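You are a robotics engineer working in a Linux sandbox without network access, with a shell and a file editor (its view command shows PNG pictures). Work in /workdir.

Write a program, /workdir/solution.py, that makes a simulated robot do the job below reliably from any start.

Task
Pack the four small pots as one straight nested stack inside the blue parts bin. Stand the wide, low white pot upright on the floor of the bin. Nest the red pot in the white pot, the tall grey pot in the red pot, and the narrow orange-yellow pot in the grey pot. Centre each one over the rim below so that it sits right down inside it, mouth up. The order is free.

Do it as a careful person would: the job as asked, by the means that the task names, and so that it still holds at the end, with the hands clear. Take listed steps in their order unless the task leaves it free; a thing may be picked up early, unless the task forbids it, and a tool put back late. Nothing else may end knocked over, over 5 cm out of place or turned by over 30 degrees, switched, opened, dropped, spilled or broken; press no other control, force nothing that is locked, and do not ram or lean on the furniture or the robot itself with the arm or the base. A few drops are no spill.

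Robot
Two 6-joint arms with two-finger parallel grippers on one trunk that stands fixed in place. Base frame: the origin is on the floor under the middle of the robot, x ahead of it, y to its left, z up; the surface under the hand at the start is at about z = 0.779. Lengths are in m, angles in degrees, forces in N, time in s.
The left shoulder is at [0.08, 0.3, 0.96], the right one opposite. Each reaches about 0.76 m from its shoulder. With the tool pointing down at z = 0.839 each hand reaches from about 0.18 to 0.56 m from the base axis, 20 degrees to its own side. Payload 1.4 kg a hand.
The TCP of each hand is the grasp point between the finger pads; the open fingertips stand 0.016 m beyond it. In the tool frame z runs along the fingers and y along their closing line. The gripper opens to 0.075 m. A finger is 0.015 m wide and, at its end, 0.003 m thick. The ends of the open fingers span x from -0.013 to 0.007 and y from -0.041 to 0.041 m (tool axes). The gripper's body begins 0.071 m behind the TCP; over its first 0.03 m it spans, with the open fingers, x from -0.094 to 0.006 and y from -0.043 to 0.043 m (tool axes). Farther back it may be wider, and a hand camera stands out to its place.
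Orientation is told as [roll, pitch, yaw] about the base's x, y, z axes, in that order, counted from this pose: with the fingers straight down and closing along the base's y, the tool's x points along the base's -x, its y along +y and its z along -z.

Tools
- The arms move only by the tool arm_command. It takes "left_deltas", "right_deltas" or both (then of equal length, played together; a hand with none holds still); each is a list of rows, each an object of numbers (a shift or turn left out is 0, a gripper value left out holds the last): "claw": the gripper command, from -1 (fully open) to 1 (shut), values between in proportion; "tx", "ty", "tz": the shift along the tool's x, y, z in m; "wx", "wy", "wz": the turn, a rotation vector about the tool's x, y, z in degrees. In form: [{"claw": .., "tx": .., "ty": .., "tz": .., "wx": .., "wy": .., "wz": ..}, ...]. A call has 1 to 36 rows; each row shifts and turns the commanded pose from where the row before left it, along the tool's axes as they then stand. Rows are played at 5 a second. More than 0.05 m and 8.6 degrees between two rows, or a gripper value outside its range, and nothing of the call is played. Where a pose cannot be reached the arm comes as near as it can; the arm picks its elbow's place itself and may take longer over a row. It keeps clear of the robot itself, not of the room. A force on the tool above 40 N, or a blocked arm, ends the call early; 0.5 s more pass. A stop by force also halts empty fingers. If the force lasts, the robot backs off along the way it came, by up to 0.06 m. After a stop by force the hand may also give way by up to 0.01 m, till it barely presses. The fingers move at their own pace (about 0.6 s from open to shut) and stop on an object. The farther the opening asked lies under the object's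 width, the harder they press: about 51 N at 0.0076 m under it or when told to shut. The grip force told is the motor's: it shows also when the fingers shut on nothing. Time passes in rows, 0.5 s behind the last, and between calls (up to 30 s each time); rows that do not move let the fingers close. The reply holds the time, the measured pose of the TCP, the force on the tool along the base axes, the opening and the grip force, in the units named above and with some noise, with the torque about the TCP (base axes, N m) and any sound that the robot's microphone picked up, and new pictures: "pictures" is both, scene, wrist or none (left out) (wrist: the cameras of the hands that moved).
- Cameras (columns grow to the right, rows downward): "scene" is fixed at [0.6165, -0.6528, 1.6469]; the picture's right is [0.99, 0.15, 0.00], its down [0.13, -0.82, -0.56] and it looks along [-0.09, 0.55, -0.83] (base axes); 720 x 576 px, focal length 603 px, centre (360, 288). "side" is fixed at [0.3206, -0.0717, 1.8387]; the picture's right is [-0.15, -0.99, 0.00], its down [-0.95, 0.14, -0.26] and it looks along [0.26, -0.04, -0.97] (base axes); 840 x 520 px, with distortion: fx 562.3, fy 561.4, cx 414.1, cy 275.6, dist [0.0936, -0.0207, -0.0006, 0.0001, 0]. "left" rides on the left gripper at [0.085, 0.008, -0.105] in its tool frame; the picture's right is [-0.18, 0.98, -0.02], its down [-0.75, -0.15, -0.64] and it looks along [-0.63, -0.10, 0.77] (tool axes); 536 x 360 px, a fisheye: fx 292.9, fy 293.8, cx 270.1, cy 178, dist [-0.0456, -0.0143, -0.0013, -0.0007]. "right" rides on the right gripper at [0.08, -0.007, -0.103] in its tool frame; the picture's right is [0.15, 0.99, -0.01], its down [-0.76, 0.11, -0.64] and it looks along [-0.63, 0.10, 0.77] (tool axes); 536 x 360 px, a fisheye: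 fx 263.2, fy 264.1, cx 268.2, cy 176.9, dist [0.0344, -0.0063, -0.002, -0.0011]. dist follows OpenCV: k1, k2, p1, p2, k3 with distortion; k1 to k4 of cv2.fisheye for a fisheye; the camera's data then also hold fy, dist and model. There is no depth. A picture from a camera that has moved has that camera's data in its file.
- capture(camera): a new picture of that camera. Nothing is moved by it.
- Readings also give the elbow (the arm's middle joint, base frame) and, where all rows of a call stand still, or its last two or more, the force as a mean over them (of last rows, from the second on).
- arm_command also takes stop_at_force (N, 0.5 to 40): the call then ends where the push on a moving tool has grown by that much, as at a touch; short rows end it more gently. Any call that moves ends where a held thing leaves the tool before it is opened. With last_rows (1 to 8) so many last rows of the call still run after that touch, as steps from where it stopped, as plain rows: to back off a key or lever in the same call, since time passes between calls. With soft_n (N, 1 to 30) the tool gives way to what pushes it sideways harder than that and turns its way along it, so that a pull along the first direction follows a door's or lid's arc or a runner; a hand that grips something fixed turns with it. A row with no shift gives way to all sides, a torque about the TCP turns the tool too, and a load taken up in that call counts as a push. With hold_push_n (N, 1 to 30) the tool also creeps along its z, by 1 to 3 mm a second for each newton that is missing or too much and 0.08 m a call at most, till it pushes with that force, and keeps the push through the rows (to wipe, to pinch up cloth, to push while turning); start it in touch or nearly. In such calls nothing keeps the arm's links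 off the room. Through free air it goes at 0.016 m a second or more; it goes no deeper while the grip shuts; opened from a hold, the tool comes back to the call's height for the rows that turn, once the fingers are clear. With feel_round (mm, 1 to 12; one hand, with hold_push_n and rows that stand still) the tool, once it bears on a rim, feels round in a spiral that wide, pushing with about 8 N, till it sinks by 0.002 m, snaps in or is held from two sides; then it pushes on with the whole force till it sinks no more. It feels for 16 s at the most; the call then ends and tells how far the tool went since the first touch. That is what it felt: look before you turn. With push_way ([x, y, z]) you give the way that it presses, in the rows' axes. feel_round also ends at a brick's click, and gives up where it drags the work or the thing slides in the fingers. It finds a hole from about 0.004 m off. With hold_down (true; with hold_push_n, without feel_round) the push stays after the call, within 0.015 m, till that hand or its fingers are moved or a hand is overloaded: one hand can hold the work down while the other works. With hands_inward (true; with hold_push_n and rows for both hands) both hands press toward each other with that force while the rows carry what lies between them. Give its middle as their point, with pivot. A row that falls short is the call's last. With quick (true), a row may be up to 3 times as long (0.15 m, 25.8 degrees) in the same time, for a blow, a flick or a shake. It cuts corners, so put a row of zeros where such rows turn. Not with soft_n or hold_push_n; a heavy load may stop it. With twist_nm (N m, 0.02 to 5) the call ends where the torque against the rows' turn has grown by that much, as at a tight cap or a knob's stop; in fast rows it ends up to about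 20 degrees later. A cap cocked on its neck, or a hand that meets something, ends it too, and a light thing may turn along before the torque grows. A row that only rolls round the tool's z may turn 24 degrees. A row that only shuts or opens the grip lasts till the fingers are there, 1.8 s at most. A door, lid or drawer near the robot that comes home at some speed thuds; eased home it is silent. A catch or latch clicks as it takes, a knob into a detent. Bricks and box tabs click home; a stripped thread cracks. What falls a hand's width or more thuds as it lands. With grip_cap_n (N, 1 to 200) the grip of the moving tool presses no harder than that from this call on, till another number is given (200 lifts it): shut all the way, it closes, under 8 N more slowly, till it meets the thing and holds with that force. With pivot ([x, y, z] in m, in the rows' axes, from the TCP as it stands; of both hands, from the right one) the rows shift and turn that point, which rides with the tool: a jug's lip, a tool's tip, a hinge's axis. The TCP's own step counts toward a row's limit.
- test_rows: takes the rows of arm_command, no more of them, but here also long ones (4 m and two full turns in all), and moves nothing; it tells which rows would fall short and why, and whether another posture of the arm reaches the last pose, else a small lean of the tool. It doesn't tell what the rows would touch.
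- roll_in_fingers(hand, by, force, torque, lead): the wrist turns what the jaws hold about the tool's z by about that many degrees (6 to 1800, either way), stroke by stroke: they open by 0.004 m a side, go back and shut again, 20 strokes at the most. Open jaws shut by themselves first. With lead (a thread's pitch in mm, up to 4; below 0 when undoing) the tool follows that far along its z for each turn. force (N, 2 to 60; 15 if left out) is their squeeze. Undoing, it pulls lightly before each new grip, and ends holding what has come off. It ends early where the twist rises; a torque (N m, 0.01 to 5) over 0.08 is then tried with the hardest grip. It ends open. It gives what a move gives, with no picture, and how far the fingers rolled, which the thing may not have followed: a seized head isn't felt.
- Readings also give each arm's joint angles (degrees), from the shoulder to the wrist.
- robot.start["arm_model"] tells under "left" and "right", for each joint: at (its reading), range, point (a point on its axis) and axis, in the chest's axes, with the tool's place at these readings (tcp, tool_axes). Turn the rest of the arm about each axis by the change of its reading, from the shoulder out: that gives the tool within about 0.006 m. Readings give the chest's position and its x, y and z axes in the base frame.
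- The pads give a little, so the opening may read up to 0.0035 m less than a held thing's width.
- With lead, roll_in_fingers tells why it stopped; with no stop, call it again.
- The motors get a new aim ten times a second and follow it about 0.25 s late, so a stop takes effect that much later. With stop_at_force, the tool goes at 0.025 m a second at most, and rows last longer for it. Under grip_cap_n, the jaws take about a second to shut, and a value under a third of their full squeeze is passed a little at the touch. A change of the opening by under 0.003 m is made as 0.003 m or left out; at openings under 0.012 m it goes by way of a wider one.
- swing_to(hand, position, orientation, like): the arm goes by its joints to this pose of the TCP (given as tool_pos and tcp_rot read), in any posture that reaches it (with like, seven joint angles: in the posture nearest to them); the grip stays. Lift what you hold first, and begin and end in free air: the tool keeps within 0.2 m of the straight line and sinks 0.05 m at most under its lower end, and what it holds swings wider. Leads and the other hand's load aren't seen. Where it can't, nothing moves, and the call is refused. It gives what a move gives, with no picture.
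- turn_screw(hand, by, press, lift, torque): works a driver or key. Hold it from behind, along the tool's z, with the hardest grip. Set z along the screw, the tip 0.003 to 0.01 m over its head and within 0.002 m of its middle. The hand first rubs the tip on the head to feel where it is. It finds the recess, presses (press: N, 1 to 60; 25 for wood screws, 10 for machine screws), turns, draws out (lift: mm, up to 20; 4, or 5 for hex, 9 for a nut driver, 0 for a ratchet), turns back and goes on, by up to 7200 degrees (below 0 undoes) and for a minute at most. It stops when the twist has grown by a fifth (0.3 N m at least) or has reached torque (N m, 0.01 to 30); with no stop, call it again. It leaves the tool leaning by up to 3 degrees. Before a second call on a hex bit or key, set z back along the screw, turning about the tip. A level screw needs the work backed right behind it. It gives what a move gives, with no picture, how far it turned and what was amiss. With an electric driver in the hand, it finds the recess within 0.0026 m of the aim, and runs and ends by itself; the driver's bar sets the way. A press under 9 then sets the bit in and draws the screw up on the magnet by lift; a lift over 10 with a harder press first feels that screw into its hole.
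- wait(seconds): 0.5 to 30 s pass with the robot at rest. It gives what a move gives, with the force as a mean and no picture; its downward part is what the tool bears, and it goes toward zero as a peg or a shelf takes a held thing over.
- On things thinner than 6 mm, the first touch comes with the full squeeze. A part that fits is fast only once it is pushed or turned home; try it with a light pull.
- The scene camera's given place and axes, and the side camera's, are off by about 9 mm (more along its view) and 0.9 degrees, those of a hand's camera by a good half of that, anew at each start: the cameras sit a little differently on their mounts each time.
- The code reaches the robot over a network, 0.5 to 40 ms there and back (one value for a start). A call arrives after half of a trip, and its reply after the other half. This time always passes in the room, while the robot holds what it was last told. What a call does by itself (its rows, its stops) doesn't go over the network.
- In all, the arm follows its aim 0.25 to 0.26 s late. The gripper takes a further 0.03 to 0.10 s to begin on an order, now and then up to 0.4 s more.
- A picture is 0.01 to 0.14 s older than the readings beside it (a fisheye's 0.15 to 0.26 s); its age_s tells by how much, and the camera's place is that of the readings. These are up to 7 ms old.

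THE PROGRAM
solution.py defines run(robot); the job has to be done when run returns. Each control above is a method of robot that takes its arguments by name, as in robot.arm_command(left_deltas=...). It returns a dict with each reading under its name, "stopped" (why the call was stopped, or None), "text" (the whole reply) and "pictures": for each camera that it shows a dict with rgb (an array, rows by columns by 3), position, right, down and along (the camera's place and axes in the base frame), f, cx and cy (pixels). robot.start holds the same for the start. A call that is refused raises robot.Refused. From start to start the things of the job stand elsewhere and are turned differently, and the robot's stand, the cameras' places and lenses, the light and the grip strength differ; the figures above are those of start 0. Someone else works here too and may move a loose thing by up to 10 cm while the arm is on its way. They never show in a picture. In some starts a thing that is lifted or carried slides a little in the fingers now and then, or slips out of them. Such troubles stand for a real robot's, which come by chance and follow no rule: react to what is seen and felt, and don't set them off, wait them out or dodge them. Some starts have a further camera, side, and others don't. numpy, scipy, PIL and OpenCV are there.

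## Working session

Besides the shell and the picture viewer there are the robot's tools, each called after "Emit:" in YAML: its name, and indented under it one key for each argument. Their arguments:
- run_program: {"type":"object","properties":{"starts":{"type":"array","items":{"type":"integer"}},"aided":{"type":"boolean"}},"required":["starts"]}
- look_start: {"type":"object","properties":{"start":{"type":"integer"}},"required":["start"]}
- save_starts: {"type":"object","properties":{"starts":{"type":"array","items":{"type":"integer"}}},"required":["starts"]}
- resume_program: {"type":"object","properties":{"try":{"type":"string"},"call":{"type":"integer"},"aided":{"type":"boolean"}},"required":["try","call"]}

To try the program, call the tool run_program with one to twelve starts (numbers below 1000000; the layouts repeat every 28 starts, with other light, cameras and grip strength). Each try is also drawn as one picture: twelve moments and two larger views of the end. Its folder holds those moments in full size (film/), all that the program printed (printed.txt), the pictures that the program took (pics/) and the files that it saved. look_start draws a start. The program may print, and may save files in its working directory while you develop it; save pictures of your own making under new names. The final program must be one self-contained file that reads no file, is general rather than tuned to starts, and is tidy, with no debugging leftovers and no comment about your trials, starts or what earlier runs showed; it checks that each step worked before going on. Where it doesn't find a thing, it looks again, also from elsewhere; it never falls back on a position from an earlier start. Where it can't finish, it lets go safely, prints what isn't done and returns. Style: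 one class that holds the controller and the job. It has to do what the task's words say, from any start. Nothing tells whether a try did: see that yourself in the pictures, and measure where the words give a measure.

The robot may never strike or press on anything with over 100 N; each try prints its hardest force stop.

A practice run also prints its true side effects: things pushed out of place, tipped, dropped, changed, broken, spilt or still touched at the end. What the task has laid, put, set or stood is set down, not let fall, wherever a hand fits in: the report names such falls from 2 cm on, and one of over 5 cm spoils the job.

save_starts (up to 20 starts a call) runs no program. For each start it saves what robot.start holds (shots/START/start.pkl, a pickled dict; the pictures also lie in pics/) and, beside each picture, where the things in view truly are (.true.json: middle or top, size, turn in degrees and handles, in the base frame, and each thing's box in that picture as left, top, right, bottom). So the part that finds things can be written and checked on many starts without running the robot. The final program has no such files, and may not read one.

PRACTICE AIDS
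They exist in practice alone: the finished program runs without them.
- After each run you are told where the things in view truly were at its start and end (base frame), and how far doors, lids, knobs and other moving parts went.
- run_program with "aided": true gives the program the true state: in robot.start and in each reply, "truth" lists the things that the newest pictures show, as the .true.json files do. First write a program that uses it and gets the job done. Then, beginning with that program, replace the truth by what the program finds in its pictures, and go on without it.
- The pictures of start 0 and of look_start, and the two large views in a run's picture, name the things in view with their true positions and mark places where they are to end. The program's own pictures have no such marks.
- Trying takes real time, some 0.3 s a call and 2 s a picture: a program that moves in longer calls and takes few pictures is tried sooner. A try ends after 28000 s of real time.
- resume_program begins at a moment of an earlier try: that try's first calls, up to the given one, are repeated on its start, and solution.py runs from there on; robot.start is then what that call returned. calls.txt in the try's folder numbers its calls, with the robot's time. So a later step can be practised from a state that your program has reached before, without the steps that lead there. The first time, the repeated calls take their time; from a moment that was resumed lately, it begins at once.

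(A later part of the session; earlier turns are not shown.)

```bash
cd /workdir && cat src/c_core.py src/d_see.py
```

```text
class PotPacker:
    """The controller and the job."""

    def __init__(self, robot):
        self.robot = robot
        self.reading = {}
        self.fixed = [name for name in robot.start["pictures"] if name not in HANDS]
        self.slots, self.mean, self.cov = {}, np.zeros(0), np.zeros((0, 0))
        self.things, self.arms, self.ground = {}, {}, np.zeros((0, 3))
        self.stack, self.spot, self.snags = [], np.zeros(3), []
        self.fallen, self.nested = set(), 0
        self.edge = self.move = None
        self.believe("bench", [0.015], [0.779])
        for camera in self.fixed:
            self.believe(camera, 3 * [0.009] + 3 * [0.7 * DEG])
        for name in ("bin", *POTS):
            self.believe((name, "scale"), [0.04 if name == "bin" else 0.008], [1.0])
        for hand in HANDS:
            chest = np.array(robot.start["chest position"])
            axis = robot.start["arm_model"][hand]["point"][0]
            arm = self.arms[hand] = SimpleNamespace(base=chest + [axis[0], axis[1], 0], q=None, lag=JOINT_LAG, trim=0)
            self.believe((hand, "mount"), 3 * [0.005] + 3 * [0.3 * DEG])
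            self.believe((hand, "joints"), np.array([1, 1.2, 2, 2, 2, 3, 1, 1, 1]) * DEG)
            self.believe((hand, "play"), PLAY)
            self.read_arm(hand, robot.start)
            arm.aim = arm.goal = arm.q
            seen = make_view(hand, robot.start["pictures"][hand])
            arm.mount = np.linalg.inv(chain(arm.base, arm.q)[2]) @ seen.pose
            # The joints' errors turn the tool by degrees but shift it by millimetres only.
            postures = np.array([[0, 27, 93, 60, 0, 0], [0, 45, 60, 30, 0, 0]]) * DEG
            _, jacobian = self.sensitivity(lambda: np.ravel([self.tool(hand, q)[:3, 3] for q in postures]))
            self.cov = self.cov - self.gain(jacobian, 0.008 ** 2 * np.eye(6)) @ jacobian @ self.cov

    # ------------------------------------------------------------ the estimate

    def believe(self, key, spread, mean=0.0):
        """Start, or start afresh, one block of the estimate."""
        if key not in self.slots:
            self.slots[key] = len(self.mean) + np.arange(len(spread))
            self.mean, self.cov = (np.pad(a, (0, len(spread))) for a in (self.mean, self.cov))
        slot = self.slots[key]
        self.mean[slot] = mean
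        self.cov[slot] = self.cov[:, slot] = 0
        self.cov[slot, slot] = np.square(spread)

    def loosen(self, key, spread):
        slot = self.slots[key]
        self.cov[slot, slot] += np.square(spread)

    def value(self, key):
        return self.mean[self.slots[key]]

    def bench(self):
        return self.value("bench")[0]

    def scale(self, name):
        return self.value((name, "scale"))[0]

    def joint_error(self, hand, q):
        """True minus read joint angles: an offset each, and the sag of the pitch joints."""
        error = self.value((hand, "joints"))
        lever = np.sin(np.cumsum(q[..., 1:4], -1) - [0, ELBOW_STRAIGHT, 0])
        sag = np.zeros_like(q)
        sag[..., 1:4] = error[6:] * (lever @ np.array([[0.6, 0, 0], [0.35, 0.8, 0], [0.1, 0.25, 1]]))
        return error[:6] + sag

    def tool(self, hand, q=None):
        """The true pose of the tool at these joint readings."""
        arm = self.arms[hand]
        q = arm.q if q is None else q
        return nudged(chain(arm.base, q + self.joint_error(hand, q))[2], self.value((hand, "play")))

    def eye(self, view):
        """The true pose of the camera that took a view, while the arms have not moved since."""
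        if view.name in HANDS:
            return self.tool(view.name) @ nudged(self.arms[view.name].mount, self.value((view.name, "mount")))
        return nudged(view.pose, self.value(view.name))

    def carrier(self, holder):
        """Pose of what bears a thing: a hand, another thing, or else the bench."""
        if holder in HANDS:
            return self.tool(holder)
        return self.pose(holder) if holder else frame(self.bench() * UP)

    def pose(self, name):
        """Pose of a thing: the middle of its foot, with z toward its mouth."""
        thing = self.things[name]
        return self.carrier(thing.holder) @ nudged(thing.origin, self.value(name))

    def locate(self, name, pose, spread, holder=None):
        """Take a thing to be about there."""
        self.things[name] = SimpleNamespace(holder=holder, origin=np.linalg.inv(self.carrier(holder)) @ pose)
        self.believe(name, spread)

    def sensitivity(self, function):
        """The function's value, and its Jacobian by the estimate."""
        value = function()
        jacobian = np.zeros((len(value), len(self.mean)))
        for i in np.flatnonzero(np.diag(self.cov) > 0):
            self.mean[i] += 1e-6
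            jacobian[:, i] = (function() - value) / 1e-6
            self.mean[i] -= 1e-6
        return value, jacobian

    def gain(self, jacobian, noise):
        spread = jacobian @ self.cov
        return np.linalg.solve(spread @ jacobian.T + noise, spread).T

    def unsettle(self, name, shift, tilt=0.0):
        """Allow for a thing having slid: on its support, or about the fingers that hold it."""
        thing, slot = self.things[name], self.slots[name]
        if thing.holder in HANDS:
            spins = tilt * thing.origin[:3, :2].T
            modes = np.vstack([shift * np.eye(6)[:3], np.c_[np.cross(spins, thing.origin[:3, 3]), spins]])
            self.cov[np.ix_(slot, slot)] += modes.T @ modes
        else:
            self.loosen(name, [shift, shift, 0, 0, 0, 8 * shift * (name == "bin" or thing.origin[2, 2] < 0.5)])

    def mouth(self, name):
        return self.pose(name)[:3] @ [0, 0, POTS[name][2] * self.scale(name), 1]

    # ------------------------------------------------------------ seeing

    def view(self, camera, picture):
        """A view in which the camera's own hand is masked out."""
        view = make_view(camera, picture)
        if camera in HANDS:
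            eye = nudged(self.arms[camera].mount, self.value((camera, "mount")))
            finger = FINGER_SOLID + [0, self.reading[camera + "_width"] / 2, 0]
            pieces = [finger[:5], finger[[0, 4, 5, 6, 7, 8, 9]]]
            mask = np.zeros(view.valid.shape, np.uint8)
            for solid in pieces + [piece * MIRROR for piece in pieces] + [PALM_SOLID]:
                at = project(view, eye, (solid[:, None] + solid).reshape(-1, 3) / 2)
                cv2.fillConvexPoly(mask, cv2.convexHull(np.round(at).astype(np.int32)), 1)
            view.valid *= 1 - cv2.dilate(mask, np.ones((7, 7)))
        return view

    def calibrate_mount(self, hand, picture):
        """Find the hand camera's true place on its bracket from the fingers' outline."""
        view, key = make_view(hand, picture), (hand, "mount")
        points, tangents = finger_outline(self.reading[hand + "_width"])
        mount = self.arms[hand].mount
        normals = project_edges(view, mount, points, tangents)[1]
        shifts = grid(*3 * [np.arange(-0.021, 0.0211, 0.0015)])
        at, shade = project(view, mount, points - shifts[:, None]), np.log(view.image.mean(2) + 20)
        step = np.clip(sample(shade, at - 3 * normals) - sample(shade, at + 3 * normals), -0.6, 0.6)
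        prior = self.mean.copy()
        self.mean[self.slots[key][:3]] = shifts[step.mean(1).argmax()]

        def relative():
            return np.linalg.inv(nudged(mount, self.value(key)))[:3].ravel()

        chain_rule = self.sensitivity(relative)[1]
        for reach in (5, 4, 3, 2, 2):
            cov = self.fit_edges(view, relative(), chain_rule, prior, points, tangents, 2.0, reach)
        self.cov = cov

    def fit_edges(self, view, relative, chain_rule, prior, points, tangents, weights, reach):
        """One step of the iterated filter; moves the mean and returns the covariance."""
        rot, place = np.hsplit(relative.reshape(3, 4), [3])
        seen = points @ rot.T + place.T
        at, normals = project_edges(view, np.eye(4), seen, tangents @ rot.T)
        offsets, distinct = nearest_edges(view, at, normals, reach)
        slope = np.stack([((pixels(view, seen + 1e-5 * e) - at) * normals).sum(1) for e in np.eye(3)], 1)
        jacobian = (1e5 * slope[:, :, None] * np.c_[points, np.ones(len(at))][:, None]).reshape(-1, 12)
        jacobian = jacobian @ chain_rule
        trust = weights * distinct / (1 + (offsets / (0.3 * reach + 0.4)) ** 2) + 1e-6
        shared = np.c_[0.3 * normals, 0.5 * np.sign(((at - at.mean(0)) * normals).sum(1))]
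        gain = self.gain(jacobian, np.diag(0.6 ** 2 / trust) + shared @ shared.T)
        self.mean = prior + gain @ (offsets + jacobian @ (self.mean - prior))
        cov = self.cov - gain @ jacobian @ self.cov
        return (cov + cov.T) / 2

    def in_sight(self, view, points, own=None):
        """Which points of the room neither a thing nor an arm hides from the camera."""
        eye = self.eye(view)[:3, 3]
        clear = np.ones(len(points), bool)
        for name in self.things:
            if name != own:
                local = apply(np.linalg.inv(self.pose(name)), np.vstack([points, eye])) / self.scale(name)
                faces = ConvexHull(corners_of(name)).equations
                clear &= ~blocked(local[:-1], local[-1], faces, faces[:, 2] < 0.3)
        for hand in HANDS:
            if hand != view.name:
                rays = points - eye
                for centre, radius in zip(*self.arm_balls(hand)):
                    part = np.clip(rays @ (centre - eye) / (rays * rays).sum(1), 0, 1)
                    clear &= np.linalg.norm(eye + part[:, None] * rays - centre, axis=1) > radius
        return clear

    def outline(self, view, name):
        """The edges of a thing that nothing hides, in its own axes, and their share of all."""
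        eye, pose, scale = self.eye(view), self.pose(name), self.scale(name)
        local = apply(np.linalg.inv(pose), eye[None, :3, 3])[0] / scale
        pixel = np.linalg.norm(local - 0.05 * UP) / view.focal[0]
        points, tangents, lengths, outer = (
            bin_outline(local, 6 * pixel) if name == "bin" else pot_outline(name, local, 30))
        weights = np.minimum(lengths / (4 * pixel), 1.5)
        where = apply(pose, scale * points)
        aside = 2.5 * pixel * unit(np.cross(where - eye[:3, 3], tangents @ pose[:3, :3].T))
        keep = self.in_sight(view, np.vstack([where + aside, where - aside]), name).reshape(2, -1).all(0)
        keep &= weights > 0
        return SimpleNamespace(points=points[keep], tangents=tangents[keep], weights=weights[keep],
                               outer=outer[keep], whole=weights.sum())

    def support(self, view, name, points, tangents, outer, middle):
        """How well the picture bears out each edge point (camera axes), and whether it shows it."""
        at, normals = project_edges(view, np.eye(4), points, tangents)
        outward = 2.5 * normals * np.sign(((at - pixels(view, middle)) * normals).sum(-1, keepdims=True))
        merit = edge_support(view, at, normals)
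        if name in COLOURED:
            inside, outside = sample(view.colour[name], at - outward), sample(view.colour[name], at + outward)
            merit *= np.minimum(0.3 + 2 * (inside + outside), 1)
            merit = np.where(outer, 0.4 * merit + 0.7 * (inside - outside) - 0.1, 0.6 * merit)
        else:
            merit = merit - sample(sum(view.colour.values()), at - outward) * outer * np.maximum(merit, 0)
        return merit, sample(view.valid, at)

    def judge(self, view, name, edges, shifts):
        """The summed support for a thing's edges, and how much of them shows, at each shift (camera axes)."""
        pose, scale = np.linalg.inv(self.eye(view)) @ self.pose(name), self.scale(name)
        points = apply(pose, scale * np.vstack([edges.points, corners_of(name).mean(0)])) + shifts[:, None]
        merit, shown = self.support(view, name, points[:, :-1], edges.tangents @ pose[:3, :3].T,
                                    edges.outer, points[:, -1:])
        return (merit * shown) @ edges.weights, shown @ edges.weights

    def register(self, view, name):
        """Fit a thing where it is expected.  True: seen; False: not there; None: cannot tell."""
        def relative():
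            pose = np.linalg.inv(self.eye(view)) @ self.pose(name)
            return (pose[:3] * np.r_[3 * [self.scale(name)], 1]).ravel()

        middle, still = np.r_[corners_of(name).mean(0), 1], np.zeros((1, 3))
        edges = self.outline(view, name)
        if len(edges.points) < 8 or self.judge(view, name, edges, still)[1][0] < max(8, 0.2 * edges.whole):
            return None
        value, chain_rule = self.sensitivity(relative)
        centre, moves = value.reshape(3, 4) @ middle, middle @ chain_rule.reshape(3, 4, -1)
        spread = moves @ self.cov @ moves.T + 1e-8 * np.eye(3)
        right = unit(np.cross([0, 1, 0], centre))
        axes = np.array([right, np.cross(unit(centre), right), unit(centre)])
        distance = np.linalg.norm(centre)
        step = distance / view.focal[0] * np.array([1.5, 1.5, distance / 0.04]) * ((2, 2, 0.8) if name == "bin" else 1)
        counts = np.minimum(3.5 * np.sqrt(np.diag(axes @ spread @ axes.T)) / step + 1, (20, 20, 5)).astype(int)
        shifts = grid(*(np.arange(-n, n + 1) for n in counts)) * step @ axes
        surprise = (shifts @ np.linalg.inv(spread) * shifts).sum(1)
        shifts, surprise = shifts[surprise < 25], surprise[surprise < 25]
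        merit, shown = self.judge(view, name, edges, shifts)
        best = shifts[np.argmax((merit - 0.15 * shown) / edges.weights.sum() - 0.006 * surprise)]
        prior = self.mean
        self.mean = prior + self.cov @ moves.T @ np.linalg.solve(spread, best)
        for reach in (10, 7, 5, 3, 2, 2) if name == "bin" else (5, 4, 3, 2, 2):
            edges = self.outline(view, name)
            if len(edges.points) < 8:
                self.mean = prior
                return None
            value = relative()
            shown = sample(view.valid, pixels(view, apply(value.reshape(3, 4), edges.points)))
            cov = self.fit_edges(view, value, chain_rule, prior, edges.points, edges.tangents,
                                 edges.weights * shown, reach)
        (merit,), (shown,) = self.judge(view, name, edges, still)
        self.note("fit", view.name, name, round(merit / (shown + 1e-6), 2), round(shown), round(shown / edges.whole, 2))  # DEV
        if shown > 6 and merit > 0.33 * shown + 1:
            self.cov = cov
            return True
        self.mean = prior
        return False if shown > 0.5 * edges.whole else None

    def evidence(self, views, name, feet, axis):
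        """For each view, how much it speaks for a pot with its foot at each of these places."""
        found = np.zeros((len(views), len(feet)))
        for row, view in zip(found, views):
            eye = self.eye(view)
            middles = (feet + POTS[name][2] / 2 * axis - eye[:3, 3]) @ eye[:3, :3]
            likely = cv2.dilate(view.colour[name] if name in COLOURED else view.valid, np.ones((35, 35)))
            chosen = np.flatnonzero(sample(likely, pixels(view, middles)) > 0.5)
            for part in np.array_split(chosen, len(chosen) // 4000 + 1) if len(chosen) else ():
                points, tangents, lengths, outer = pot_outline(name, eye[:3, 3] - feet[part], 10, axis)
                merit, shown = self.support(view, name, (points + feet[part, None] - eye[:3, 3]) @ eye[:3, :3],
                                            tangents @ eye[:3, :3], outer, middles[part, None])
                row[part] = (merit * shown * lengths).sum(1) / lengths.sum(1)
        return found

    def find_pot(self, views, name):
        """Search the bench for a pot, also on its side if it may have fallen; returns a pose and its merit."""
        rim, foot, height = POTS[name]
        steps = np.arange(-0.65, 0.65, 0.004)
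        spots = grid(steps, steps, [0]) + self.pose("bin")[:3, 3]
        free = np.min([np.linalg.norm(spots - arm.base, axis=1) for arm in self.arms.values()], 0) < 0.95
        for other in set(self.things) - {name, "bin"}:
            free &= np.linalg.norm((spots - self.pose(other)[:3, 3])[:, :2], axis=1) > 0.055
        postures, best = [frame()], (None, 0.0)
        if name in self.fallen:
            free &= np.abs(apply(np.linalg.inv(self.edge), spots)[:, 0] - STRIP / 2) < STRIP / 2 + 0.03
            lying = frame(foot * UP, about(1, np.arctan2(height, rim - foot)))
            postures += list(frame(rot=about(2, np.arange(0, 360, 12) * DEG)) @ lying)
        for posture in postures:
            found = np.zeros((len(views), len(spots)))
            found[:, free] = self.evidence(views, name, spots[free] + posture[:3, 3], posture[:3, 2])
            found = ndimage.maximum_filter(found.reshape(-1, len(steps), len(steps)), (1, 3, 3))
            total = ndimage.gaussian_filter(np.maximum(found - 0.15, 0).sum(0), 0.7).ravel()
            if total.max() > best[1]:
                best = (shifted(posture, spots[total.argmax()]), total.max())
                self.note("find", name, best[0][:3, 2:].T.ravel(), total.max(), total[np.linalg.norm(spots - spots[total.argmax()], axis=1) > 0.04].max())  # DEV
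        return best

    def find_bin(self, views):
        """Search for the bin by its colour, then by its outline at each turn; returns a pose and its merit."""
        spots = np.c_[grid(np.arange(0, 1.1, 0.01), np.arange(-1, 1, 0.01)), np.full(22000, self.bench())]
        blue = sum(sample(view.colour["bin"], project(view, self.eye(view), spots + 0.06 * UP)) for view in views)
        near = spots[ndimage.gaussian_filter(blue.reshape(110, 200), 6, mode="constant").argmax()]
        places = near + grid(*2 * [np.arange(-0.07, 0.071, 0.005)], [0])
        best = (None, 0.0)
        for rot in about(2, np.arange(0, 360, 5) * DEG):
            total = 0
            for view in views:
                eye = self.eye(view)
                points, tangents, _, outer = bin_outline((eye[:3, 3] - near) @ rot, 0.015)
                middles = (places[:, None] + 0.05 * UP - eye[:3, 3]) @ eye[:3, :3]
                merit, shown = self.support(view, "bin", middles + (points - 0.05 * UP) @ rot.T @ eye[:3, :3],
                                            tangents @ rot.T @ eye[:3, :3], outer, middles)
                total = total + ndimage.grey_dilation((merit * shown).mean(1).reshape(29, 29), 3).ravel()
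            if total.max() > best[1]:
                best = (frame(places[total.argmax()], rot), total.max())
        return best

    def find_edge(self, views):
        """Put axes on the bench's edge between the robot and the things, with x pointing inward."""
        standing = np.vstack([apply(self.pose(name), corners_of(name)) for name in self.things])
        middle = np.r_[standing[:, :2].mean(0), self.bench()]
        if self.edge is None:
            rots = about(2, np.arange(-85, 85, 0.5) * DEG)
            offsets = (rots[..., 0] @ standing.T).min(1)[:, None] - np.arange(-0.03, 0.2, 0.003)
        else:
            rots = self.edge[:3, :3] @ about(2, np.arange(-3, 3.1, 0.5) * DEG)
            foot = self.edge[:3] @ (np.linalg.solve(self.edge, [*middle, 1]) * [0, 1, 0, 1])
            offsets = (rots[..., 0] @ foot)[:, None] + np.arange(-0.03, 0.031, 0.003)
        total = np.zeros(offsets.shape)
        for row, rot, offset in zip(total, rots, offsets):
            inward, along, _ = rot.T
            feet = middle + np.outer(offset - middle @ inward, inward)
            points = feet[:, None] + np.outer(np.linspace(-0.4, 0.4, 80), along)
            for view in views:
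                at, normals = project_edges(view, self.eye(view), points, along)
                merit = (edge_support(view, at, normals) * sample(view.valid, at)).mean(1)
                row += (ndimage.grey_dilation(merit, 3) + merit) * (offset > 0.05)
        best = np.unravel_index(total.argmax(), total.shape)
        self.edge = frame(offsets[best] * rots[best[0], :, 0], rots[best[0]])
        self.ground = np.vstack([self.ground, apply(np.linalg.inv(self.edge), standing)])
        self.note("edge", total.max(), np.arctan2(self.edge[1, 0], self.edge[0, 0]) / DEG, np.linalg.norm(self.edge[:3, 3]), "deepest", self.ground[:, 0].max())  # DEV
```

```bash
cd /workdir && cat src/e_move.py src/f_plan.py src/z_dev.py exp/harness.py
```

```text
    # ------------------------------------------------------------ moving

    def read_arm(self, hand, reply):
        """Take the joint angles from a reply; a move loosens what is known of the play."""
        self.reading.update(reply)
        arm, sign = self.arms[hand], -1 if hand == "left" else 1
        angles = np.delete(self.reading[hand + "_joint angles"], 2) - [0, 0, 0, 0, 90, 0]
        q = angles * [sign, 1, 1, 1, sign, sign] * DEG
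        rot = Rotation.from_euler("xyz", self.reading[hand + "_tcp_rot"], degrees=True).as_matrix()
        points, axes, pose = chain(arm.base, q)
        weight = np.array([1, 1, 1, 0.15, 0.15, 0.15])
        jacobian = (np.c_[np.cross(axes, pose[:3, 3] - points), axes] * weight).T
        miss = weight * difference(frame(self.reading[hand + "_tool_pos"], rot * [-1, 1, -1]), pose)
        q = q + np.linalg.solve(jacobian.T @ jacobian + 0.005 * np.eye(6), jacobian.T @ miss)
        moved = 0 if arm.q is None else np.abs(q - arm.q).max() / DEG
        if moved > 0.12:
            kept, slot = 0.93 * np.exp(-moved / 60), self.slots[hand, "play"]
            self.mean[slot] *= kept
            self.cov[slot] *= kept
            self.cov[:, slot] *= kept
            self.loosen((hand, "play"), PLAY * np.sqrt(1 - kept ** 2))
        arm.q = q

    def balls(self, hand, width=None):
        """Balls that cover a hand and what it holds, in tool axes."""
        balls = [hand_balls(hand, self.reading[hand + "_width"] if width is None else width)]
        for name, thing in self.things.items():
            if thing.holder == hand and width is None:
                balls.append(np.c_[apply(nudged(thing.origin, self.value(name)), corners_of(name)), np.zeros(40)])
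        return np.vstack(balls)

    def arm_balls(self, hand):
        """Centres and radii of balls that cover an arm where it stands."""
        arm, balls = self.arms[hand], self.balls(hand, self.reading[hand + "_width"])
        links = polyline(chain(arm.base, arm.q)[0][1:4], (6, 6))[0]
        return np.vstack([links, apply(self.tool(hand), balls[:, :3])]), np.r_[12 * [0.038], balls[:, 3] + 0.004]

    def joints(self, hand, pose, least_bend=10 * DEG):
        """Joint readings that truly put the tool at these poses, and the reach that is left."""
        q, spare = joints_for(self.arms[hand].base, nudged(pose, -self.value((hand, "play"))), least_bend)
        return q - self.joint_error(hand, q - self.joint_error(hand, q)), spare

    def command(self, hand, rows):
        """Play rows on one arm and take in the readings; a stop is a setback."""
        arm = self.arms[hand]
        for first in range(0, len(rows), 36):
            reply = self.robot.arm_command(**{hand + "_deltas": rows[first:first + 36]})
            self.read_arm(hand, reply)
            if reply["stopped"]:
                arm.aim = arm.q
                raise RuntimeError(reply["stopped"])
            if "out of reach" in reply["text"]:
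                # The commanded pose is now unknown: set it to where the arm has come to rest.
                self.read_arm(hand, self.robot.wait(seconds=0.5))
                arm.aim = arm.q
                position, orientation, like = (
                    list(self.reading[hand + key]) for key in ("_tool_pos", "_tcp_rot", "_joint angles"))
                self.read_arm(hand, self.robot.swing_to(hand=hand, position=position, orientation=orientation, like=like))
                raise RuntimeError(f"the {hand} hand fell short")

    def follow(self, hand, path, width=None):
        """Go through these joint readings, aiming ahead of each joint by its lag and a trim from the last misses."""
        arm = self.arms[hand]
        path = np.vstack([arm.q, np.clip(path, *JOINT_RANGE)])
        lead, aims = arm.aim - arm.q, [arm.aim]
        for q, step in zip(path[1:], np.diff(path, axis=0)):
            moving = np.clip(step / (0.2 * DEG), -1, 1)
            arm.trim *= np.exp(-np.abs(step).max() / (25 * DEG))
            lead = lead + moving * arm.lag + np.abs(moving) * (arm.trim - lead)
            aims.append(q + lead)
        rows = rows_through(arm.base, np.array(aims))
        if width is not None:
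            rows[0]["claw"] = 1 - 2 * width / OPEN
        arm.goal = path[-1]
        self.command(hand, rows + [{"tx": 0.0}])
        self.moved(hand, path, np.array(aims))  # DEV
        miss = np.clip(arm.goal - arm.q, -DEG, DEG)
        arm.aim, arm.trim = aims[-1], np.clip(arm.trim + 0.4 * miss, -0.9 * DEG, 0.9 * DEG)
        arm.lag = np.clip(arm.lag + 0.07 * moving * miss, 0.3 * JOINT_LAG, 1.7 * JOINT_LAG)

    def within_reach(self, hand, pose):
        """The pose, with the tool swung up a little about its tip where the arm is otherwise too short."""
        axis = unit(np.cross(pose[:3, 3] - self.arms[hand].base, UP))
        poses = np.array([nudged(pose, np.r_[0, 0, 0, angle * axis]) for angle in np.arange(15) * DEG])
        return poses[np.minimum(self.joints(hand, poses)[1], 0.008).argmax()]

    def glide(self, hand, goal, step=0.012):
        """Go straight to a pose."""
        self.follow(hand, self.joints(hand, between(self.tool(hand), goal, step))[0])

    def settle(self, hand, goal, tolerance, point=(0, 0, 0)):
        """Bring this point of the tool to its place in a pose, sinking in short steps; returns what is left."""
        misses = []
        while True:
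            miss = (goal - self.tool(hand))[:3] @ [*point, 1]
            self.note("settle", miss * 1000)  # DEV
            misses.append(np.linalg.norm(miss))
            stalled = len(misses) > 2 and misses[-1] > max(0.004, misses[-2] - 0.2 * min(misses[-2], 0.025))
            if np.linalg.norm(miss / tolerance) < 1 or stalled or len(misses) > 5 + misses[0] / 0.025:
                return miss
            self.glide(hand, shifted(goal, max(0, -miss[2] - 0.027) * UP))

    def travel(self, hand, goal, width=None):
        """Go to a pose on a track that skirts the shoulder, as high as the things under it demand."""
        start = self.tool(hand)
        track = np.concatenate([start[None], between(start, self.within_reach(hand, goal), 0.025)])
        outward = (track[:, :3, 3] - self.arms[hand].base) * [1, 1, 0]
        radius = np.linalg.norm(outward, axis=1, keepdims=True)
        track = shifted(track, unit(outward) * np.maximum(min(radius[0], radius[-1], 0.3) - radius, 0))
        poses = shifted(track[:, None], np.outer(np.arange(0, 0.2, 0.01), UP))
        q = np.clip(self.joints(hand, poses, 20 * DEG)[0], *JOINT_RANGE)
        balls = self.balls(hand) if width is None else np.vstack([self.balls(hand), self.balls(hand, width)])
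        tight = self.clearance(self.tool(hand, q), balls, self.obstacles(hand)) < 0.02
        levels = (tight[:, :-1] * np.arange(1, tight.shape[1])).max(1)
        levels = ndimage.maximum_filter1d(levels, 3)
        levels = np.minimum(np.maximum.accumulate(levels), np.maximum.accumulate(levels[::-1])[::-1])
        path = np.vstack([q[0, 2:levels[0]:2], q[np.arange(len(q)), levels], q[-1, :levels[-1]:2][::-1]])
        self.follow(hand, path[int(levels[0] == 0):], width)

    def fold(self, hand, toward, posture=FOLDED):
        """Draw an arm back or raise it, with its camera facing a place."""
        arm = self.arms[hand]
        way = toward - arm.base
        goal = np.r_[np.arctan2(way[1], way[0]), posture[1:]]
        if self.edge is None or self.from_cabinet(self.tool(hand, goal), self.balls(hand)) < 0.05:
            goal[1:] = FOLDED[1:]
        if min(np.abs(arm.q - known)[1:].max() for known in (FOLDED, LOOKOUT)) > 10 * DEG:
            self.travel(hand, self.tool(hand, np.r_[arm.q[0], FOLDED[1:]]))
        if np.abs(arm.q - goal).max() > 5 * DEG:
            self.follow(hand, [goal], OPEN)

    def grip(self, hand, width):
        self.command(hand, [{"claw": 1 - 2 * width / OPEN}, {"tx": 0.0}])
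        return self.reading[hand + "_width"]

    # ------------------------------------------------------------ planning

    def obstacles(self, hand, without=()):
        """A search tree over the things at rest and the other arm, with the room around and under it."""
        centres, radii = self.arm_balls(HANDS[hand == "left"])
        shells = centres[:, None] + (radii[:, None, None] + 0.02) * unit(grid(*3 * [(-1, 0, 1)]))
        clouds = [shells.reshape(-1, 3) - depth * UP for depth in np.arange(0, 0.2, 0.04)]
        clouds += [apply(self.pose(name), self.scale(name) * surface_of(name))
                   for name, thing in self.things.items() if thing.holder not in HANDS and name not in without]
        return cKDTree(np.vstack(clouds))

    def clearance(self, poses, balls, obstacles):
        centres = apply(poses, balls[:, :3])
        gaps = np.minimum(obstacles.query(centres, distance_upper_bound=0.065)[0], centres[..., 2] - self.bench() + 0.008)
        return (gaps - balls[:, 3]).min(-1)

    def from_cabinet(self, poses, balls):
        """Distance from the cabinet, which is taken to reach as far right as the things allow."""
        centres = apply(np.linalg.inv(self.edge) @ poses, balls[:, :3])
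        corner = self.ground[self.ground[:, 0] > STRIP + 0.012, 1].max(initial=-np.inf) + 0.03
        return (np.maximum(STRIP - centres[..., 0], corner - centres[..., 1]) - balls[:, 3]).min(-1)

    def stances(self, hand, holds, pots, lift, without):
        """The cost of each pose of a pot, each hold (tool pose and opening) and each heading.

        The hand has to come down by the lift; the things named in `without` are no obstacles.
        """
        obstacles = self.obstacles(hand, without)
        costs = np.zeros((len(pots), len(holds), len(HEADINGS)))
        for cost, (hold, width) in zip(np.swapaxes(costs, 0, 1), holds):
            poses = pots[:, None] @ frame(rot=about(2, HEADINGS)) @ hold
            for height in (0, lift):
                q, spare = self.joints(hand, shifted(poses, height * UP))
                margin = np.minimum(q - JOINT_RANGE[0], JOINT_RANGE[1] - q).min(-1)
                np.maximum(cost, 0.02 / np.maximum(spare + 0.002, 0.002) + steeply((0.003 - spare) / 0.001)
                           + steeply((8 * DEG - margin) / (2 * DEG)) + 0.3 * (q[..., 4:] ** 2).sum(-1), out=cost)
            near = cost < HOPELESS
            if near.any():
                poses, balls = poses[near], hand_balls(hand, width)
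                gap = self.clearance(poses, balls, obstacles)
                cost[near] += (steeply((0.012 - gap) / 0.004) + steeply((0.004 - gap) / 0.0008)
                               + steeply((0.018 - self.from_cabinet(poses, balls)) / 0.007))
                for snag in self.snags:
                    apart = (poses - snag)[:, :3] @ [0, 0, -0.12, 1] / [0.025, 0.025, 0.08]
                    cost[near] += 6 * np.exp(-(apart ** 2).sum(1))
        return costs

    def final_stances(self, hand, name, grasps, spots):
        """The costs of setting a pot into a stack, by finish (as far as worth a look), spot, grasp and heading."""
        below, floor = BELOW[name]
        stack = list(POTS)[:list(POTS).index(name) + 1]
        rest = self.bench() + sum(BELOW[pot][1] for pot in stack)
        entry = rest + (0.03 if below == "bin" else POTS[below][2] - floor + 0.007)
        costs = []
        for cost, lean, drop in finishes_of(name):
            if costs and cost > np.min(costs):
                break
            level = max(rest, entry + 0.007 - POTS[name][2]) + drop
            pots = frame(np.c_[spots[:, :2], np.full(len(spots), level)])
            holds = [(leaning(name, grasp.side, lean) @ grasp.leave, grasp.free) for grasp in grasps]
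            costs.append(cost + self.stances(hand, holds, pots, 0.008 if lean else entry - level, stack))
        return np.array(costs)

    def pick_stances(self, hand, name, grasps):
        """The costs of taking a pot where it is."""
        without = self.stack if name in self.stack else [name]
        costs = self.stances(hand, [(g.take, g.wide) for g in grasps], self.pose(name)[None], 0.02, without)
        return costs[0] + [[grasp.cost] for grasp in grasps]

    def choose_spot(self):
        """The place on the bin's floor, in its axes, to which all four pots are brought most easily."""
        room = self.scale("bin") * np.array(BIN[:2]) - POTS["white"][0] - 0.016
        local = grid(np.linspace(-1, 1, 3), np.linspace(-1, 1, 7), [0])
        spots = apply(self.pose("bin"), local * [*room, 0])
        total = 0.7 * (local ** 4).sum(1)
        for name in POTS:
            grasps = grasps_of(name)
            picks = np.array([self.pick_stances(hand, name, grasps).min(-1) for hand in HANDS])
            finals = np.array([self.final_stances(hand, name, grasps, spots).min((0, -1)) for hand in HANDS])
            total += np.minimum((picks[:, None] + finals).min((0, 2)), picks.min() + 2 * REGRASP + finals.min((0, 2)))
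        self.note("spot", local[total.argmin()], total.min())  # DEV
        return local[total.argmin()] * [*room, 0]

    def free_spots(self, name):
        """Places on the bench where a pot can be set down on its way, with a cost for each."""
        along = np.arange(self.ground[:, 1].min() + 0.04, self.ground[:, 1].max() - 0.04, 0.025)
        spots = apply(self.edge, grid(np.arange(0.09, STRIP - 0.06, 0.025), along, [self.bench()]))
        gaps = self.obstacles("left", [name]).query(spots + 0.04 * UP)[0] - POTS[name][0]
        costs = steeply((0.03 - gaps) / 0.008)
        free = costs <= max(6, costs.min())
        return spots[free], costs[free]

    def plan(self, name):
        """The next transfer of a pot toward the stack: straight there, or to a place for a new grasp."""
        grasps, spots = grasps_of(name), self.rest(name)[None]
        takes = np.array([self.pick_stances(hand, name, grasps) for hand in HANDS])
        leaves = np.array([self.final_stances(hand, name, grasps, spots).min(0) for hand in HANDS])
        picks, finals = takes.min(-1)[:, None], leaves.min(-1)
        totals = picks + finals
        if totals.min() > picks.min() + finals.min() + REGRASP:
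            stops, costs = self.free_spots(name)
            holds = [(g.leave, min(g.wide, g.free + 0.01)) for g in grasps]
            visits = np.array([self.stances(hand, holds, frame(stops), 0.02, [name]) for hand in HANDS])
            onward = (visits.min(-1) + [grasp.cost for grasp in grasps]
                      + np.minimum(finals, finals.min() + 3 * REGRASP)).min((0, 2))
            totals = np.hstack([totals, picks + visits.min(-1) + (REGRASP + costs + onward)[:, None]])
            leaves, spots = np.hstack([leaves, visits]), np.vstack([spots, stops])
        h, s, g = np.unravel_index(totals.argmin(), totals.shape)
        self.note("plan", name, HANDS[h], "final" if s == 0 else spots[s], "tilt", "%.0f%s" % (np.arccos(-grasps[g].take[2, 2]) / DEG, "tip" * grasps[g].tips), "side", grasps[g].side, "gcost %.1f pick %.1f total %.1f direct %.1f" % (grasps[g].cost, picks[h, 0, g], totals.min(), totals[:, 0].min()))  # DEV
        if totals.min() > HOPELESS:
            raise RuntimeError(f"no hand can bring the {name} pot to the stack")
        return SimpleNamespace(name=name, hand=HANDS[h], grasp=grasps[g], spot=spots[s], final=s == 0, lean=0, drop=0,
                               take=HEADINGS[takes[h, g].argmin()], leave=HEADINGS[leaves[h, s, g].argmin()])

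    def plan_turn(self, name):
        """How to take a pot that has stuck in the stack, and leave it turned by 20 degrees."""
        bare = max(self.mouth(name)[2] - self.mouth(BELOW[name][0])[2] - 0.002, 0.003)
        grasps = [grasp for grasp in grasps_of(name, bare) if not grasp.tips]
        takes = np.array([self.pick_stances(hand, name, grasps) for hand in HANDS])
        totals = takes + np.roll(takes, -5, -1)
        h, g, k = np.unravel_index(totals.argmin(), totals.shape)
        self.note("plan", name, HANDS[h], "TURN", "tilt", round(np.arccos(-grasps[g].take[2, 2]) / DEG), "bare %.4f total %.1f" % (bare, totals.min()))  # DEV
        return SimpleNamespace(name=name, hand=HANDS[h], grasp=grasps[g], final=True, lean=0, drop=0,
                               take=HEADINGS[k], leave=HEADINGS[k] + HEADINGS[5])

    def note(self, *words):  # DEV
        with open("log.txt", "a") as f, np.printoptions(precision=4, suppress=True, linewidth=200): print(self.reading["clock"], *words, file=f)  # DEV
    def checked(self, *a): pass  # DEV
    def tell(self, *a): pass  # DEV
    def moved(self, *a): pass  # DEV


# ================================================================ dev harness
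import pickle, traceback, copy, time
NAMES={'oil pot':'white','spare pot':'red','brush jar':'grey','resin pot':'orange','tote':'tote','parts bin':'bin'}
class Recorder:
    def __init__(s, robot):
        s._r=robot; s.start=dict(robot.start); s.Refused=robot.Refused; s.log=[]; s.T={}; s._t('start',{},robot.start); s.snaps=[]; s.moves=[]; s.pics=0
        if NOSIDE: s.start['pictures']={k:v for k,v in s.start['pictures'].items() if k!='side'}
    def _t(s,n,k,r):
        for o in r.get('truth') or []: s.T[NAMES.get(o['name'],o['name'])]=o
        r=dict(r); r['pictures']={c:{a:b for a,b in p.items() if a!='rgb'} for c,p in (r.get('pictures') or {}).items()}; s.log.append((n,k,r))
    def __getattr__(s,n):
        def f(**k):
            r=getattr(s._r,n)(**k); s._t(n,k,r); s.pics+=n=='capture'
            if r.get('heard'): s.p.note('HEARD',r['heard'])
            return r
        return f
class Dev(PotPacker):
    def note(s,*w):
        with open("log.txt","a") as f, np.printoptions(precision=1 if w[0] in('settle',) else 3,suppress=True,linewidth=250): print('#%d'%(len(s.robot.log)-1),*w,file=f)
    def look(s,*c):
        s.robot.snaps.append((len(s.robot.log),c,copy.deepcopy({k:v for k,v in s.__dict__.items() if k not in('robot','reading')}),{k:v for k,v in s.reading.items() if k!='pictures'},copy.deepcopy(s.robot.T)))
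        s.note('LOOK',len(s.robot.snaps)-1,c,traceback.extract_stack()[-2].name,traceback.extract_stack()[-3].name); return super().look(*c)
    def moved(s,h,path,aims): s.robot.moves.append((len(s.robot.log)-1,h,path,aims,s.arms[h].q.copy(),[f.name for f in traceback.extract_stack()[-6:-2]]))
    def centre(s,n): return s.pose(n)[:3]@[0,0,(POTS[n][2] if n in POTS else BIN[2])/2*s.scale(n),1]
    def checked(s,n,views,verdicts):
        o=s.robot.T.get(n); v=' '.join(a.name[:2]+{True:'+',False:'X',None:'.'}[b] for a,b in zip(views,verdicts))
        if o: s.note('  chk',n,v,'err',((s.centre(n)-o['centre'])*1e3).round(1),'tilt %.1f/%s'%(np.arccos(min(1,s.pose(n)[2,2]))/DEG,o['tilt']))
        else: s.note('  chk',n,v,s.centre(n))
    def tell(s,m,tag):
        n,b,T=m.name,BELOW[m.name][0],s.robot.T; R=s.reading; h=m.hand
        H=lambda k:(POTS[k][2] if k in POTS else BIN[2])/2*UP
        true=['true',((np.array(T[n]['centre'])-H(n)-T[b]['centre']+H(b))*1e3).round(),'tilt',T[n]['tilt'],T[b]['tilt'],'rel',(T[n]['yaw']-T[b]['yaw']+18)%36-18,b,T[b]['centre']] if n in T and b in T else []
        s.note('TELL',tag,n,'est',((s.centre(n)-H(n)-s.centre(b)+H(b))*1e3).round(1) if n in s.things and b in s.things else None,*true,'F',R[h+'_wrist_force'],'w',R[h+'_width'],'q',(s.arms[h].q/DEG).round())
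def run(robot):
    r=Recorder(robot); t=time.process_time()
    try: r.p=Dev(r); r.p.run()
    except Exception: print(traceback.format_exc())
    r.p.note('END cpu %.0f pics %d clock %.0f'%(time.process_time()-t,r.pics,r.p.reading['clock']))
    pickle.dump(r.moves,open('moves.pkl','wb')); pickle.dump((r.log,r.snaps),open('log.pkl','wb'))
```

Emit:
save_starts:
  starts: [2804,2816,2824,2826,2832,2844,2852,2854,2860,2872,2880,2882,2888,2900,2908,2910,2916,2928,2936,2938]

```text
shots/2804: start.pkl, pics/000_scene.true.json, pics/000_right.true.json, pics/000_left.true.json, pics/000_side.true.json
shots/2816: start.pkl, pics/000_scene.true.json, pics/000_right.true.json, pics/000_left.true.json, pics/000_side.true.json
shots/2824: start.pkl, pics/000_scene.true.json, pics/000_right.true.json, pics/000_left.true.json, pics/000_side.true.json
shots/2826: start.pkl, pics/000_scene.true.json, pics/000_right.true.json, pics/000_left.true.json, pics/000_side.true.json
shots/2832: start.pkl, pics/000_scene.true.json, pics/000_right.true.json, pics/000_left.true.json, pics/000_side.true.json
shots/2844: start.pkl, pics/000_scene.true.json, pics/000_right.true.json, pics/000_left.true.json, pics/000_side.true.json
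shots/2852: start.pkl, pics/000_scene.true.json, pics/000_right.true.json, pics/000_left.true.json, pics/000_side.true.json
shots/2854: start.pkl, pics/000_scene.true.json, pics/000_right.true.json, pics/000_left.true.json, pics/000_side.true.json
shots/2860: start.pkl, pics/000_scene.true.json, pics/000_right.true.json, pics/000_left.true.json, pics/000_side.true.json
shots/2872: start.pkl, pics/000_scene.true.json, pics/000_right.true.json, pics/000_left.true.json, pics/000_side.true.json
shots/2880: start.pkl, pics/000_scene.true.json, pics/000_right.true.json, pics/000_left.true.json, pics/000_side.true.json
shots/2882: start.pkl, pics/000_scene.true.json, pics/000_right.true.json, pics/000_left.true.json, pics/000_side.true.json
shots/2888: start.pkl, pics/000_scene.true.json, pics/000_right.true.json, pics/000_left.true.json, pics/000_side.true.json
shots/2900: start.pkl, pics/000_scene.true.json, pics/000_right.true.json, pics/000_left.true.json, pics/000_side.true.json
shots/2908: start.pkl, pics/000_scene.true.json, pics/000_right.true.json, pics/000_left.true.json, pics/000_side.true.json
shots/2910: start.pkl, pics/000_scene.true.json, pics/000_right.true.json, pics/000_left.true.json, pics/000_side.true.json
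shots/2916: start.pkl, pics/000_scene.true.json, pics/000_right.true.json, pics/000_left.true.json, pics/000_side.true.json
shots/2928: start.pkl, pics/000_scene.true.json, pics/000_right.true.json, pics/000_left.true.json, pics/000_side.true.json
shots/2936: start.pkl, pics/000_scene.true.json, pics/000_right.true.json, pics/000_left.true.json, pics/000_side.true.json
shots/2938: start.pkl, pics/000_scene.true.json, pics/000_right.true.json, pics/000_left.true.json, pics/000_side.true.json
```

```bash
cd /workdir && ls shots/2804 shots/2804/pics; cat exp/t1.py; cat exp/t2.py; cat exp/rp.py; cat exp/ed.py; grep -n "plan orange" runs/014_start{24,26,32}/log.txt | head -8
```

```text
shots/2804:
pics
start.pkl

shots/2804/pics:
000_left.json
000_left.png
000_left.true.json
000_right.json
000_right.png
000_right.true.json
000_scene.json
000_scene.png
000_scene.true.json
000_side.json
000_side.png
000_side.true.json
import sys,os,pickle,time; sys.path[:0]=['exp','.']
from vis import loadtruth
from sol_dev import *
np.set_printoptions(precision=1,suppress=True,linewidth=220)
for s in sys.argv[2:]:
    t0=time.time(); st=pickle.load(open(f'shots/{s}/start.pkl','rb')); T=loadtruth(s)
    if sys.argv[1]=='noside': del st['pictures']['side']
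    p=PotPacker(SimpleNamespace(start=st)); log=[]; p.note=lambda *w: log.append(w)
    for h in HANDS: p.calibrate_mount(h,st['pictures'][h])
    views=[p.view(c,st['pictures'][c]) for c in p.fixed]
    pose,sc=p.find_bin(views); p.locate('bin',pose,[.02,.02,0,0,0,.1]); r=[p.register(v,'bin') for v in views]
    out=f"{s} bin {sc:.2f} {(p.pose('bin')[:2,3]-T['tote']['top'][:2])*1000} {(np.degrees(np.arctan2(p.pose('bin')[1,0],p.pose('bin')[0,0]))-T['tote']['yaw']+180)%360-180:.0f}"
    for n in('red','orange','grey','white'):
        foot,sc=p.find_pot(views,n,p.pose('bin')[:3,3],.65); second=log[-1][-1]; p.locate(n,frame(foot),[.015,.015,0,0,0,0]); r+=[p.register(v,n) for v in views]
        out+=f" |{n[0]} {sc:.2f}/{second:.2f} {((p.pose(n)[:2,3]-T[n]['centre'][:2])*1000).round().astype(int)}"
    print(out,'z %.1f'%((p.bench()-T['red']['foot_top_z'][0])*1000),''.join({True:'+',False:'X',None:'.'}[a] for a in r),' '.join('%d'%(w[3]*100) for w in log if w[0]=='fit'),'%.0fs'%(time.time()-t0),flush=True)
import sys,os,pickle,time; sys.path[:0]=['exp','.']
from vis import loadtruth
from sol_dev import *
np.set_printoptions(precision=2,suppress=True,linewidth=220)
EDGES=[(-4,.394),(-1,.455),(44,.49),(2,.315),(3,.47),(-1,.408),(43.5,.48),(44.5,.451),(44,.141),(-51.5,.491),(6.5,.326),(5,.4),(-38.5,.475),(-6,.459),(-42,.323),(6,.458),(-5,.449),(3,.247),(-5,.372),(0,.418),(5,.467),(-2,.421),(38,.484),(-39.5,.477),(-2,.456),(41.5,.472),(-2,.452),(6.5,.472)]
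def make(s):
    st=pickle.load(open(f'shots/{s}/start.pkl','rb')); T=loadtruth(s)
    p=PotPacker(SimpleNamespace(start=st)); p.note=lambda *w: print('   ',*w)
    z=T['red']['foot_top_z'][0]; p.believe('bench',[.001],[z])
    p.believe(('bin','scale'),[.001],[T['tote']['size'][1]/.212])
    p.locate('bin',frame([*T['tote']['top'][:2],z],about(2,T['tote']['yaw']*DEG)),np.zeros(6))
    for n in POTS: p.locate(n,frame([*T[n]['centre'][:2],z]),np.zeros(6))
    pass
    a,o=EDGES[int(s)%28]; p.edge=frame(o*about(2,a*DEG)[:,0],about(2,a*DEG)); p.ground=np.vstack([apply(np.linalg.inv(p.edge)@p.pose(n),corners_of(n)) for n in p.things])
    for h in HANDS:
        w=p.pose('bin')[:3,3]-p.arms[h].base; p.arms[h].q=np.r_[np.arctan2(w[1],w[0]),FOLDED[1:]]
    return p
if __name__=='__main__':
  for s in sys.argv[1:]:
    t0=time.time(); p=make(s); print('start',s); p.spot=p.choose_spot(); spot=p.rest('white'); z=p.bench()
    for n in POTS:
        z+=BELOW[n][1]
        for k in range(4):
            try: m=p.plan(n)
            except RuntimeError as e: print('   FAIL',e); break
            if m.final: break
            p.locate(n,frame(m.spot),np.zeros(6))
        p.locate(n,frame([*spot[:2],z]),np.zeros(6))
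    print('    %.0fs'%(time.time()-t0),flush=True)
"""replay helper: p,views,T = load(run, look_index)"""
import sys,pickle,glob,copy,functools; sys.path[:0]=['.','exp']
from solution import *
np.set_printoptions(precision=3,suppress=True,linewidth=220)
@functools.lru_cache(4)
def data(run):
    log,snaps=pickle.load(open(f'runs/{run}/log.pkl','rb'))
    files=[f for f in sorted(glob.glob(f'runs/{run}/pics/*.png'),key=lambda f:int(f.split('/')[-1].split('_')[0])) if '/000_' not in f]
    caps=[i for i,l in enumerate(log) if l[0]=='capture']
    return log,snaps,dict(zip(caps,files))
def load(run,k,quiet=False):
    log,snaps,files=data(run); i,cams,d,reading,T=snaps[k]
    p=Dev.__new__(Dev); p.__dict__.update(copy.deepcopy(d)); p.reading=dict(reading); p.robot=SimpleNamespace(T=T)
    p.note=(lambda *w:None) if quiet else (lambda *w:print('   ',*w))
    pics=[dict(log[i+j][2]['pictures'][c],rgb=cv2.imread(files[i+j])[...,::-1]) for j,c in enumerate(cams)]
    return p,[p.view(c,x) for c,x in zip(cams,pics)],T
def draw(p,views,names,out='v/a.png',zoom=3,half=70):
    tiles=[]
    for v in views:
        im=cv2.resize(v.image[...,::-1].astype(np.uint8),None,fx=zoom,fy=zoom,interpolation=cv2.INTER_CUBIC)
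        for n,col in zip(names,[(0,255,0),(255,0,255),(0,255,255),(255,255,0),(0,0,255)]):
            e=p.outline(v,n)
            for a in project(v,p.eye(v),apply(p.pose(n),p.scale(n)*e.points)): cv2.circle(im,tuple(np.round((a+.5)*zoom-.5).astype(int).tolist()),1,col,-1)
        c=np.clip(project(v,p.eye(v),p.centre(names[0])),half,np.array(v.image.shape[1::-1])-half).astype(int)*zoom; h=half*zoom
        tiles.append(im[c[1]-h:c[1]+h,c[0]-h:c[0]+h])
    cv2.imwrite(out,np.hstack(tiles))
def sub(f,*pairs):
    s=open(f).read()
    for a,b in zip(pairs[::2],pairs[1::2]):
        assert s.count(a)==1,(f,a,s.count(a)); s=s.replace(a,b)
    open(f,'w').write(s)
def method(f,name,new):
    import re
    s=open(f).read(); m=re.search(r'^( *)def %s\(.*?(?=^\1(def |# ---)|^(def|class|# ---)|\Z)'%name,s,re.S|re.M); assert m,name
    tail='\n\n' if m.group(1) else '\n\n\n'
    open(f,'w').write(s[:m.start()]+(new.strip('\n')+tail if new else '')+s[m.end():])
runs/014_start24/log.txt:360:#151 plan orange left final tilt 73 side 0 gcost 19.1 pick 27.6 total 27.8 direct 27.8
runs/014_start24/log.txt:400:#172 plan orange left final tilt 48 side 0 gcost 0.6 pick 2991.5 total 2992.0 direct 2992.0
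runs/014_start24/log.txt:425:#182 plan orange left final tilt 48 side 0 gcost 0.6 pick 2991.5 total 2992.0 direct 2992.0
runs/014_start24/log.txt:450:#192 plan orange left final tilt 48 side 0 gcost 0.6 pick 2991.5 total 2992.0 direct 2992.0
runs/014_start24/log.txt:475:#202 plan orange left final tilt 48 side 0 gcost 0.6 pick 2991.5 total 2992.0 direct 2992.0
runs/014_start24/log.txt:500:#212 plan orange left final tilt 48 side 0 gcost 0.6 pick 2991.5 total 2992.0 direct 2992.0
runs/014_start24/log.txt:525:#222 plan orange left final tilt 48 side 0 gcost 0.6 pick 2991.5 total 2992.1 direct 2992.1
runs/014_start24/log.txt:550:#232 plan orange left final tilt 48 side 0 gcost 0.6 pick 2991.5 total 2992.1 direct 2992.1
```

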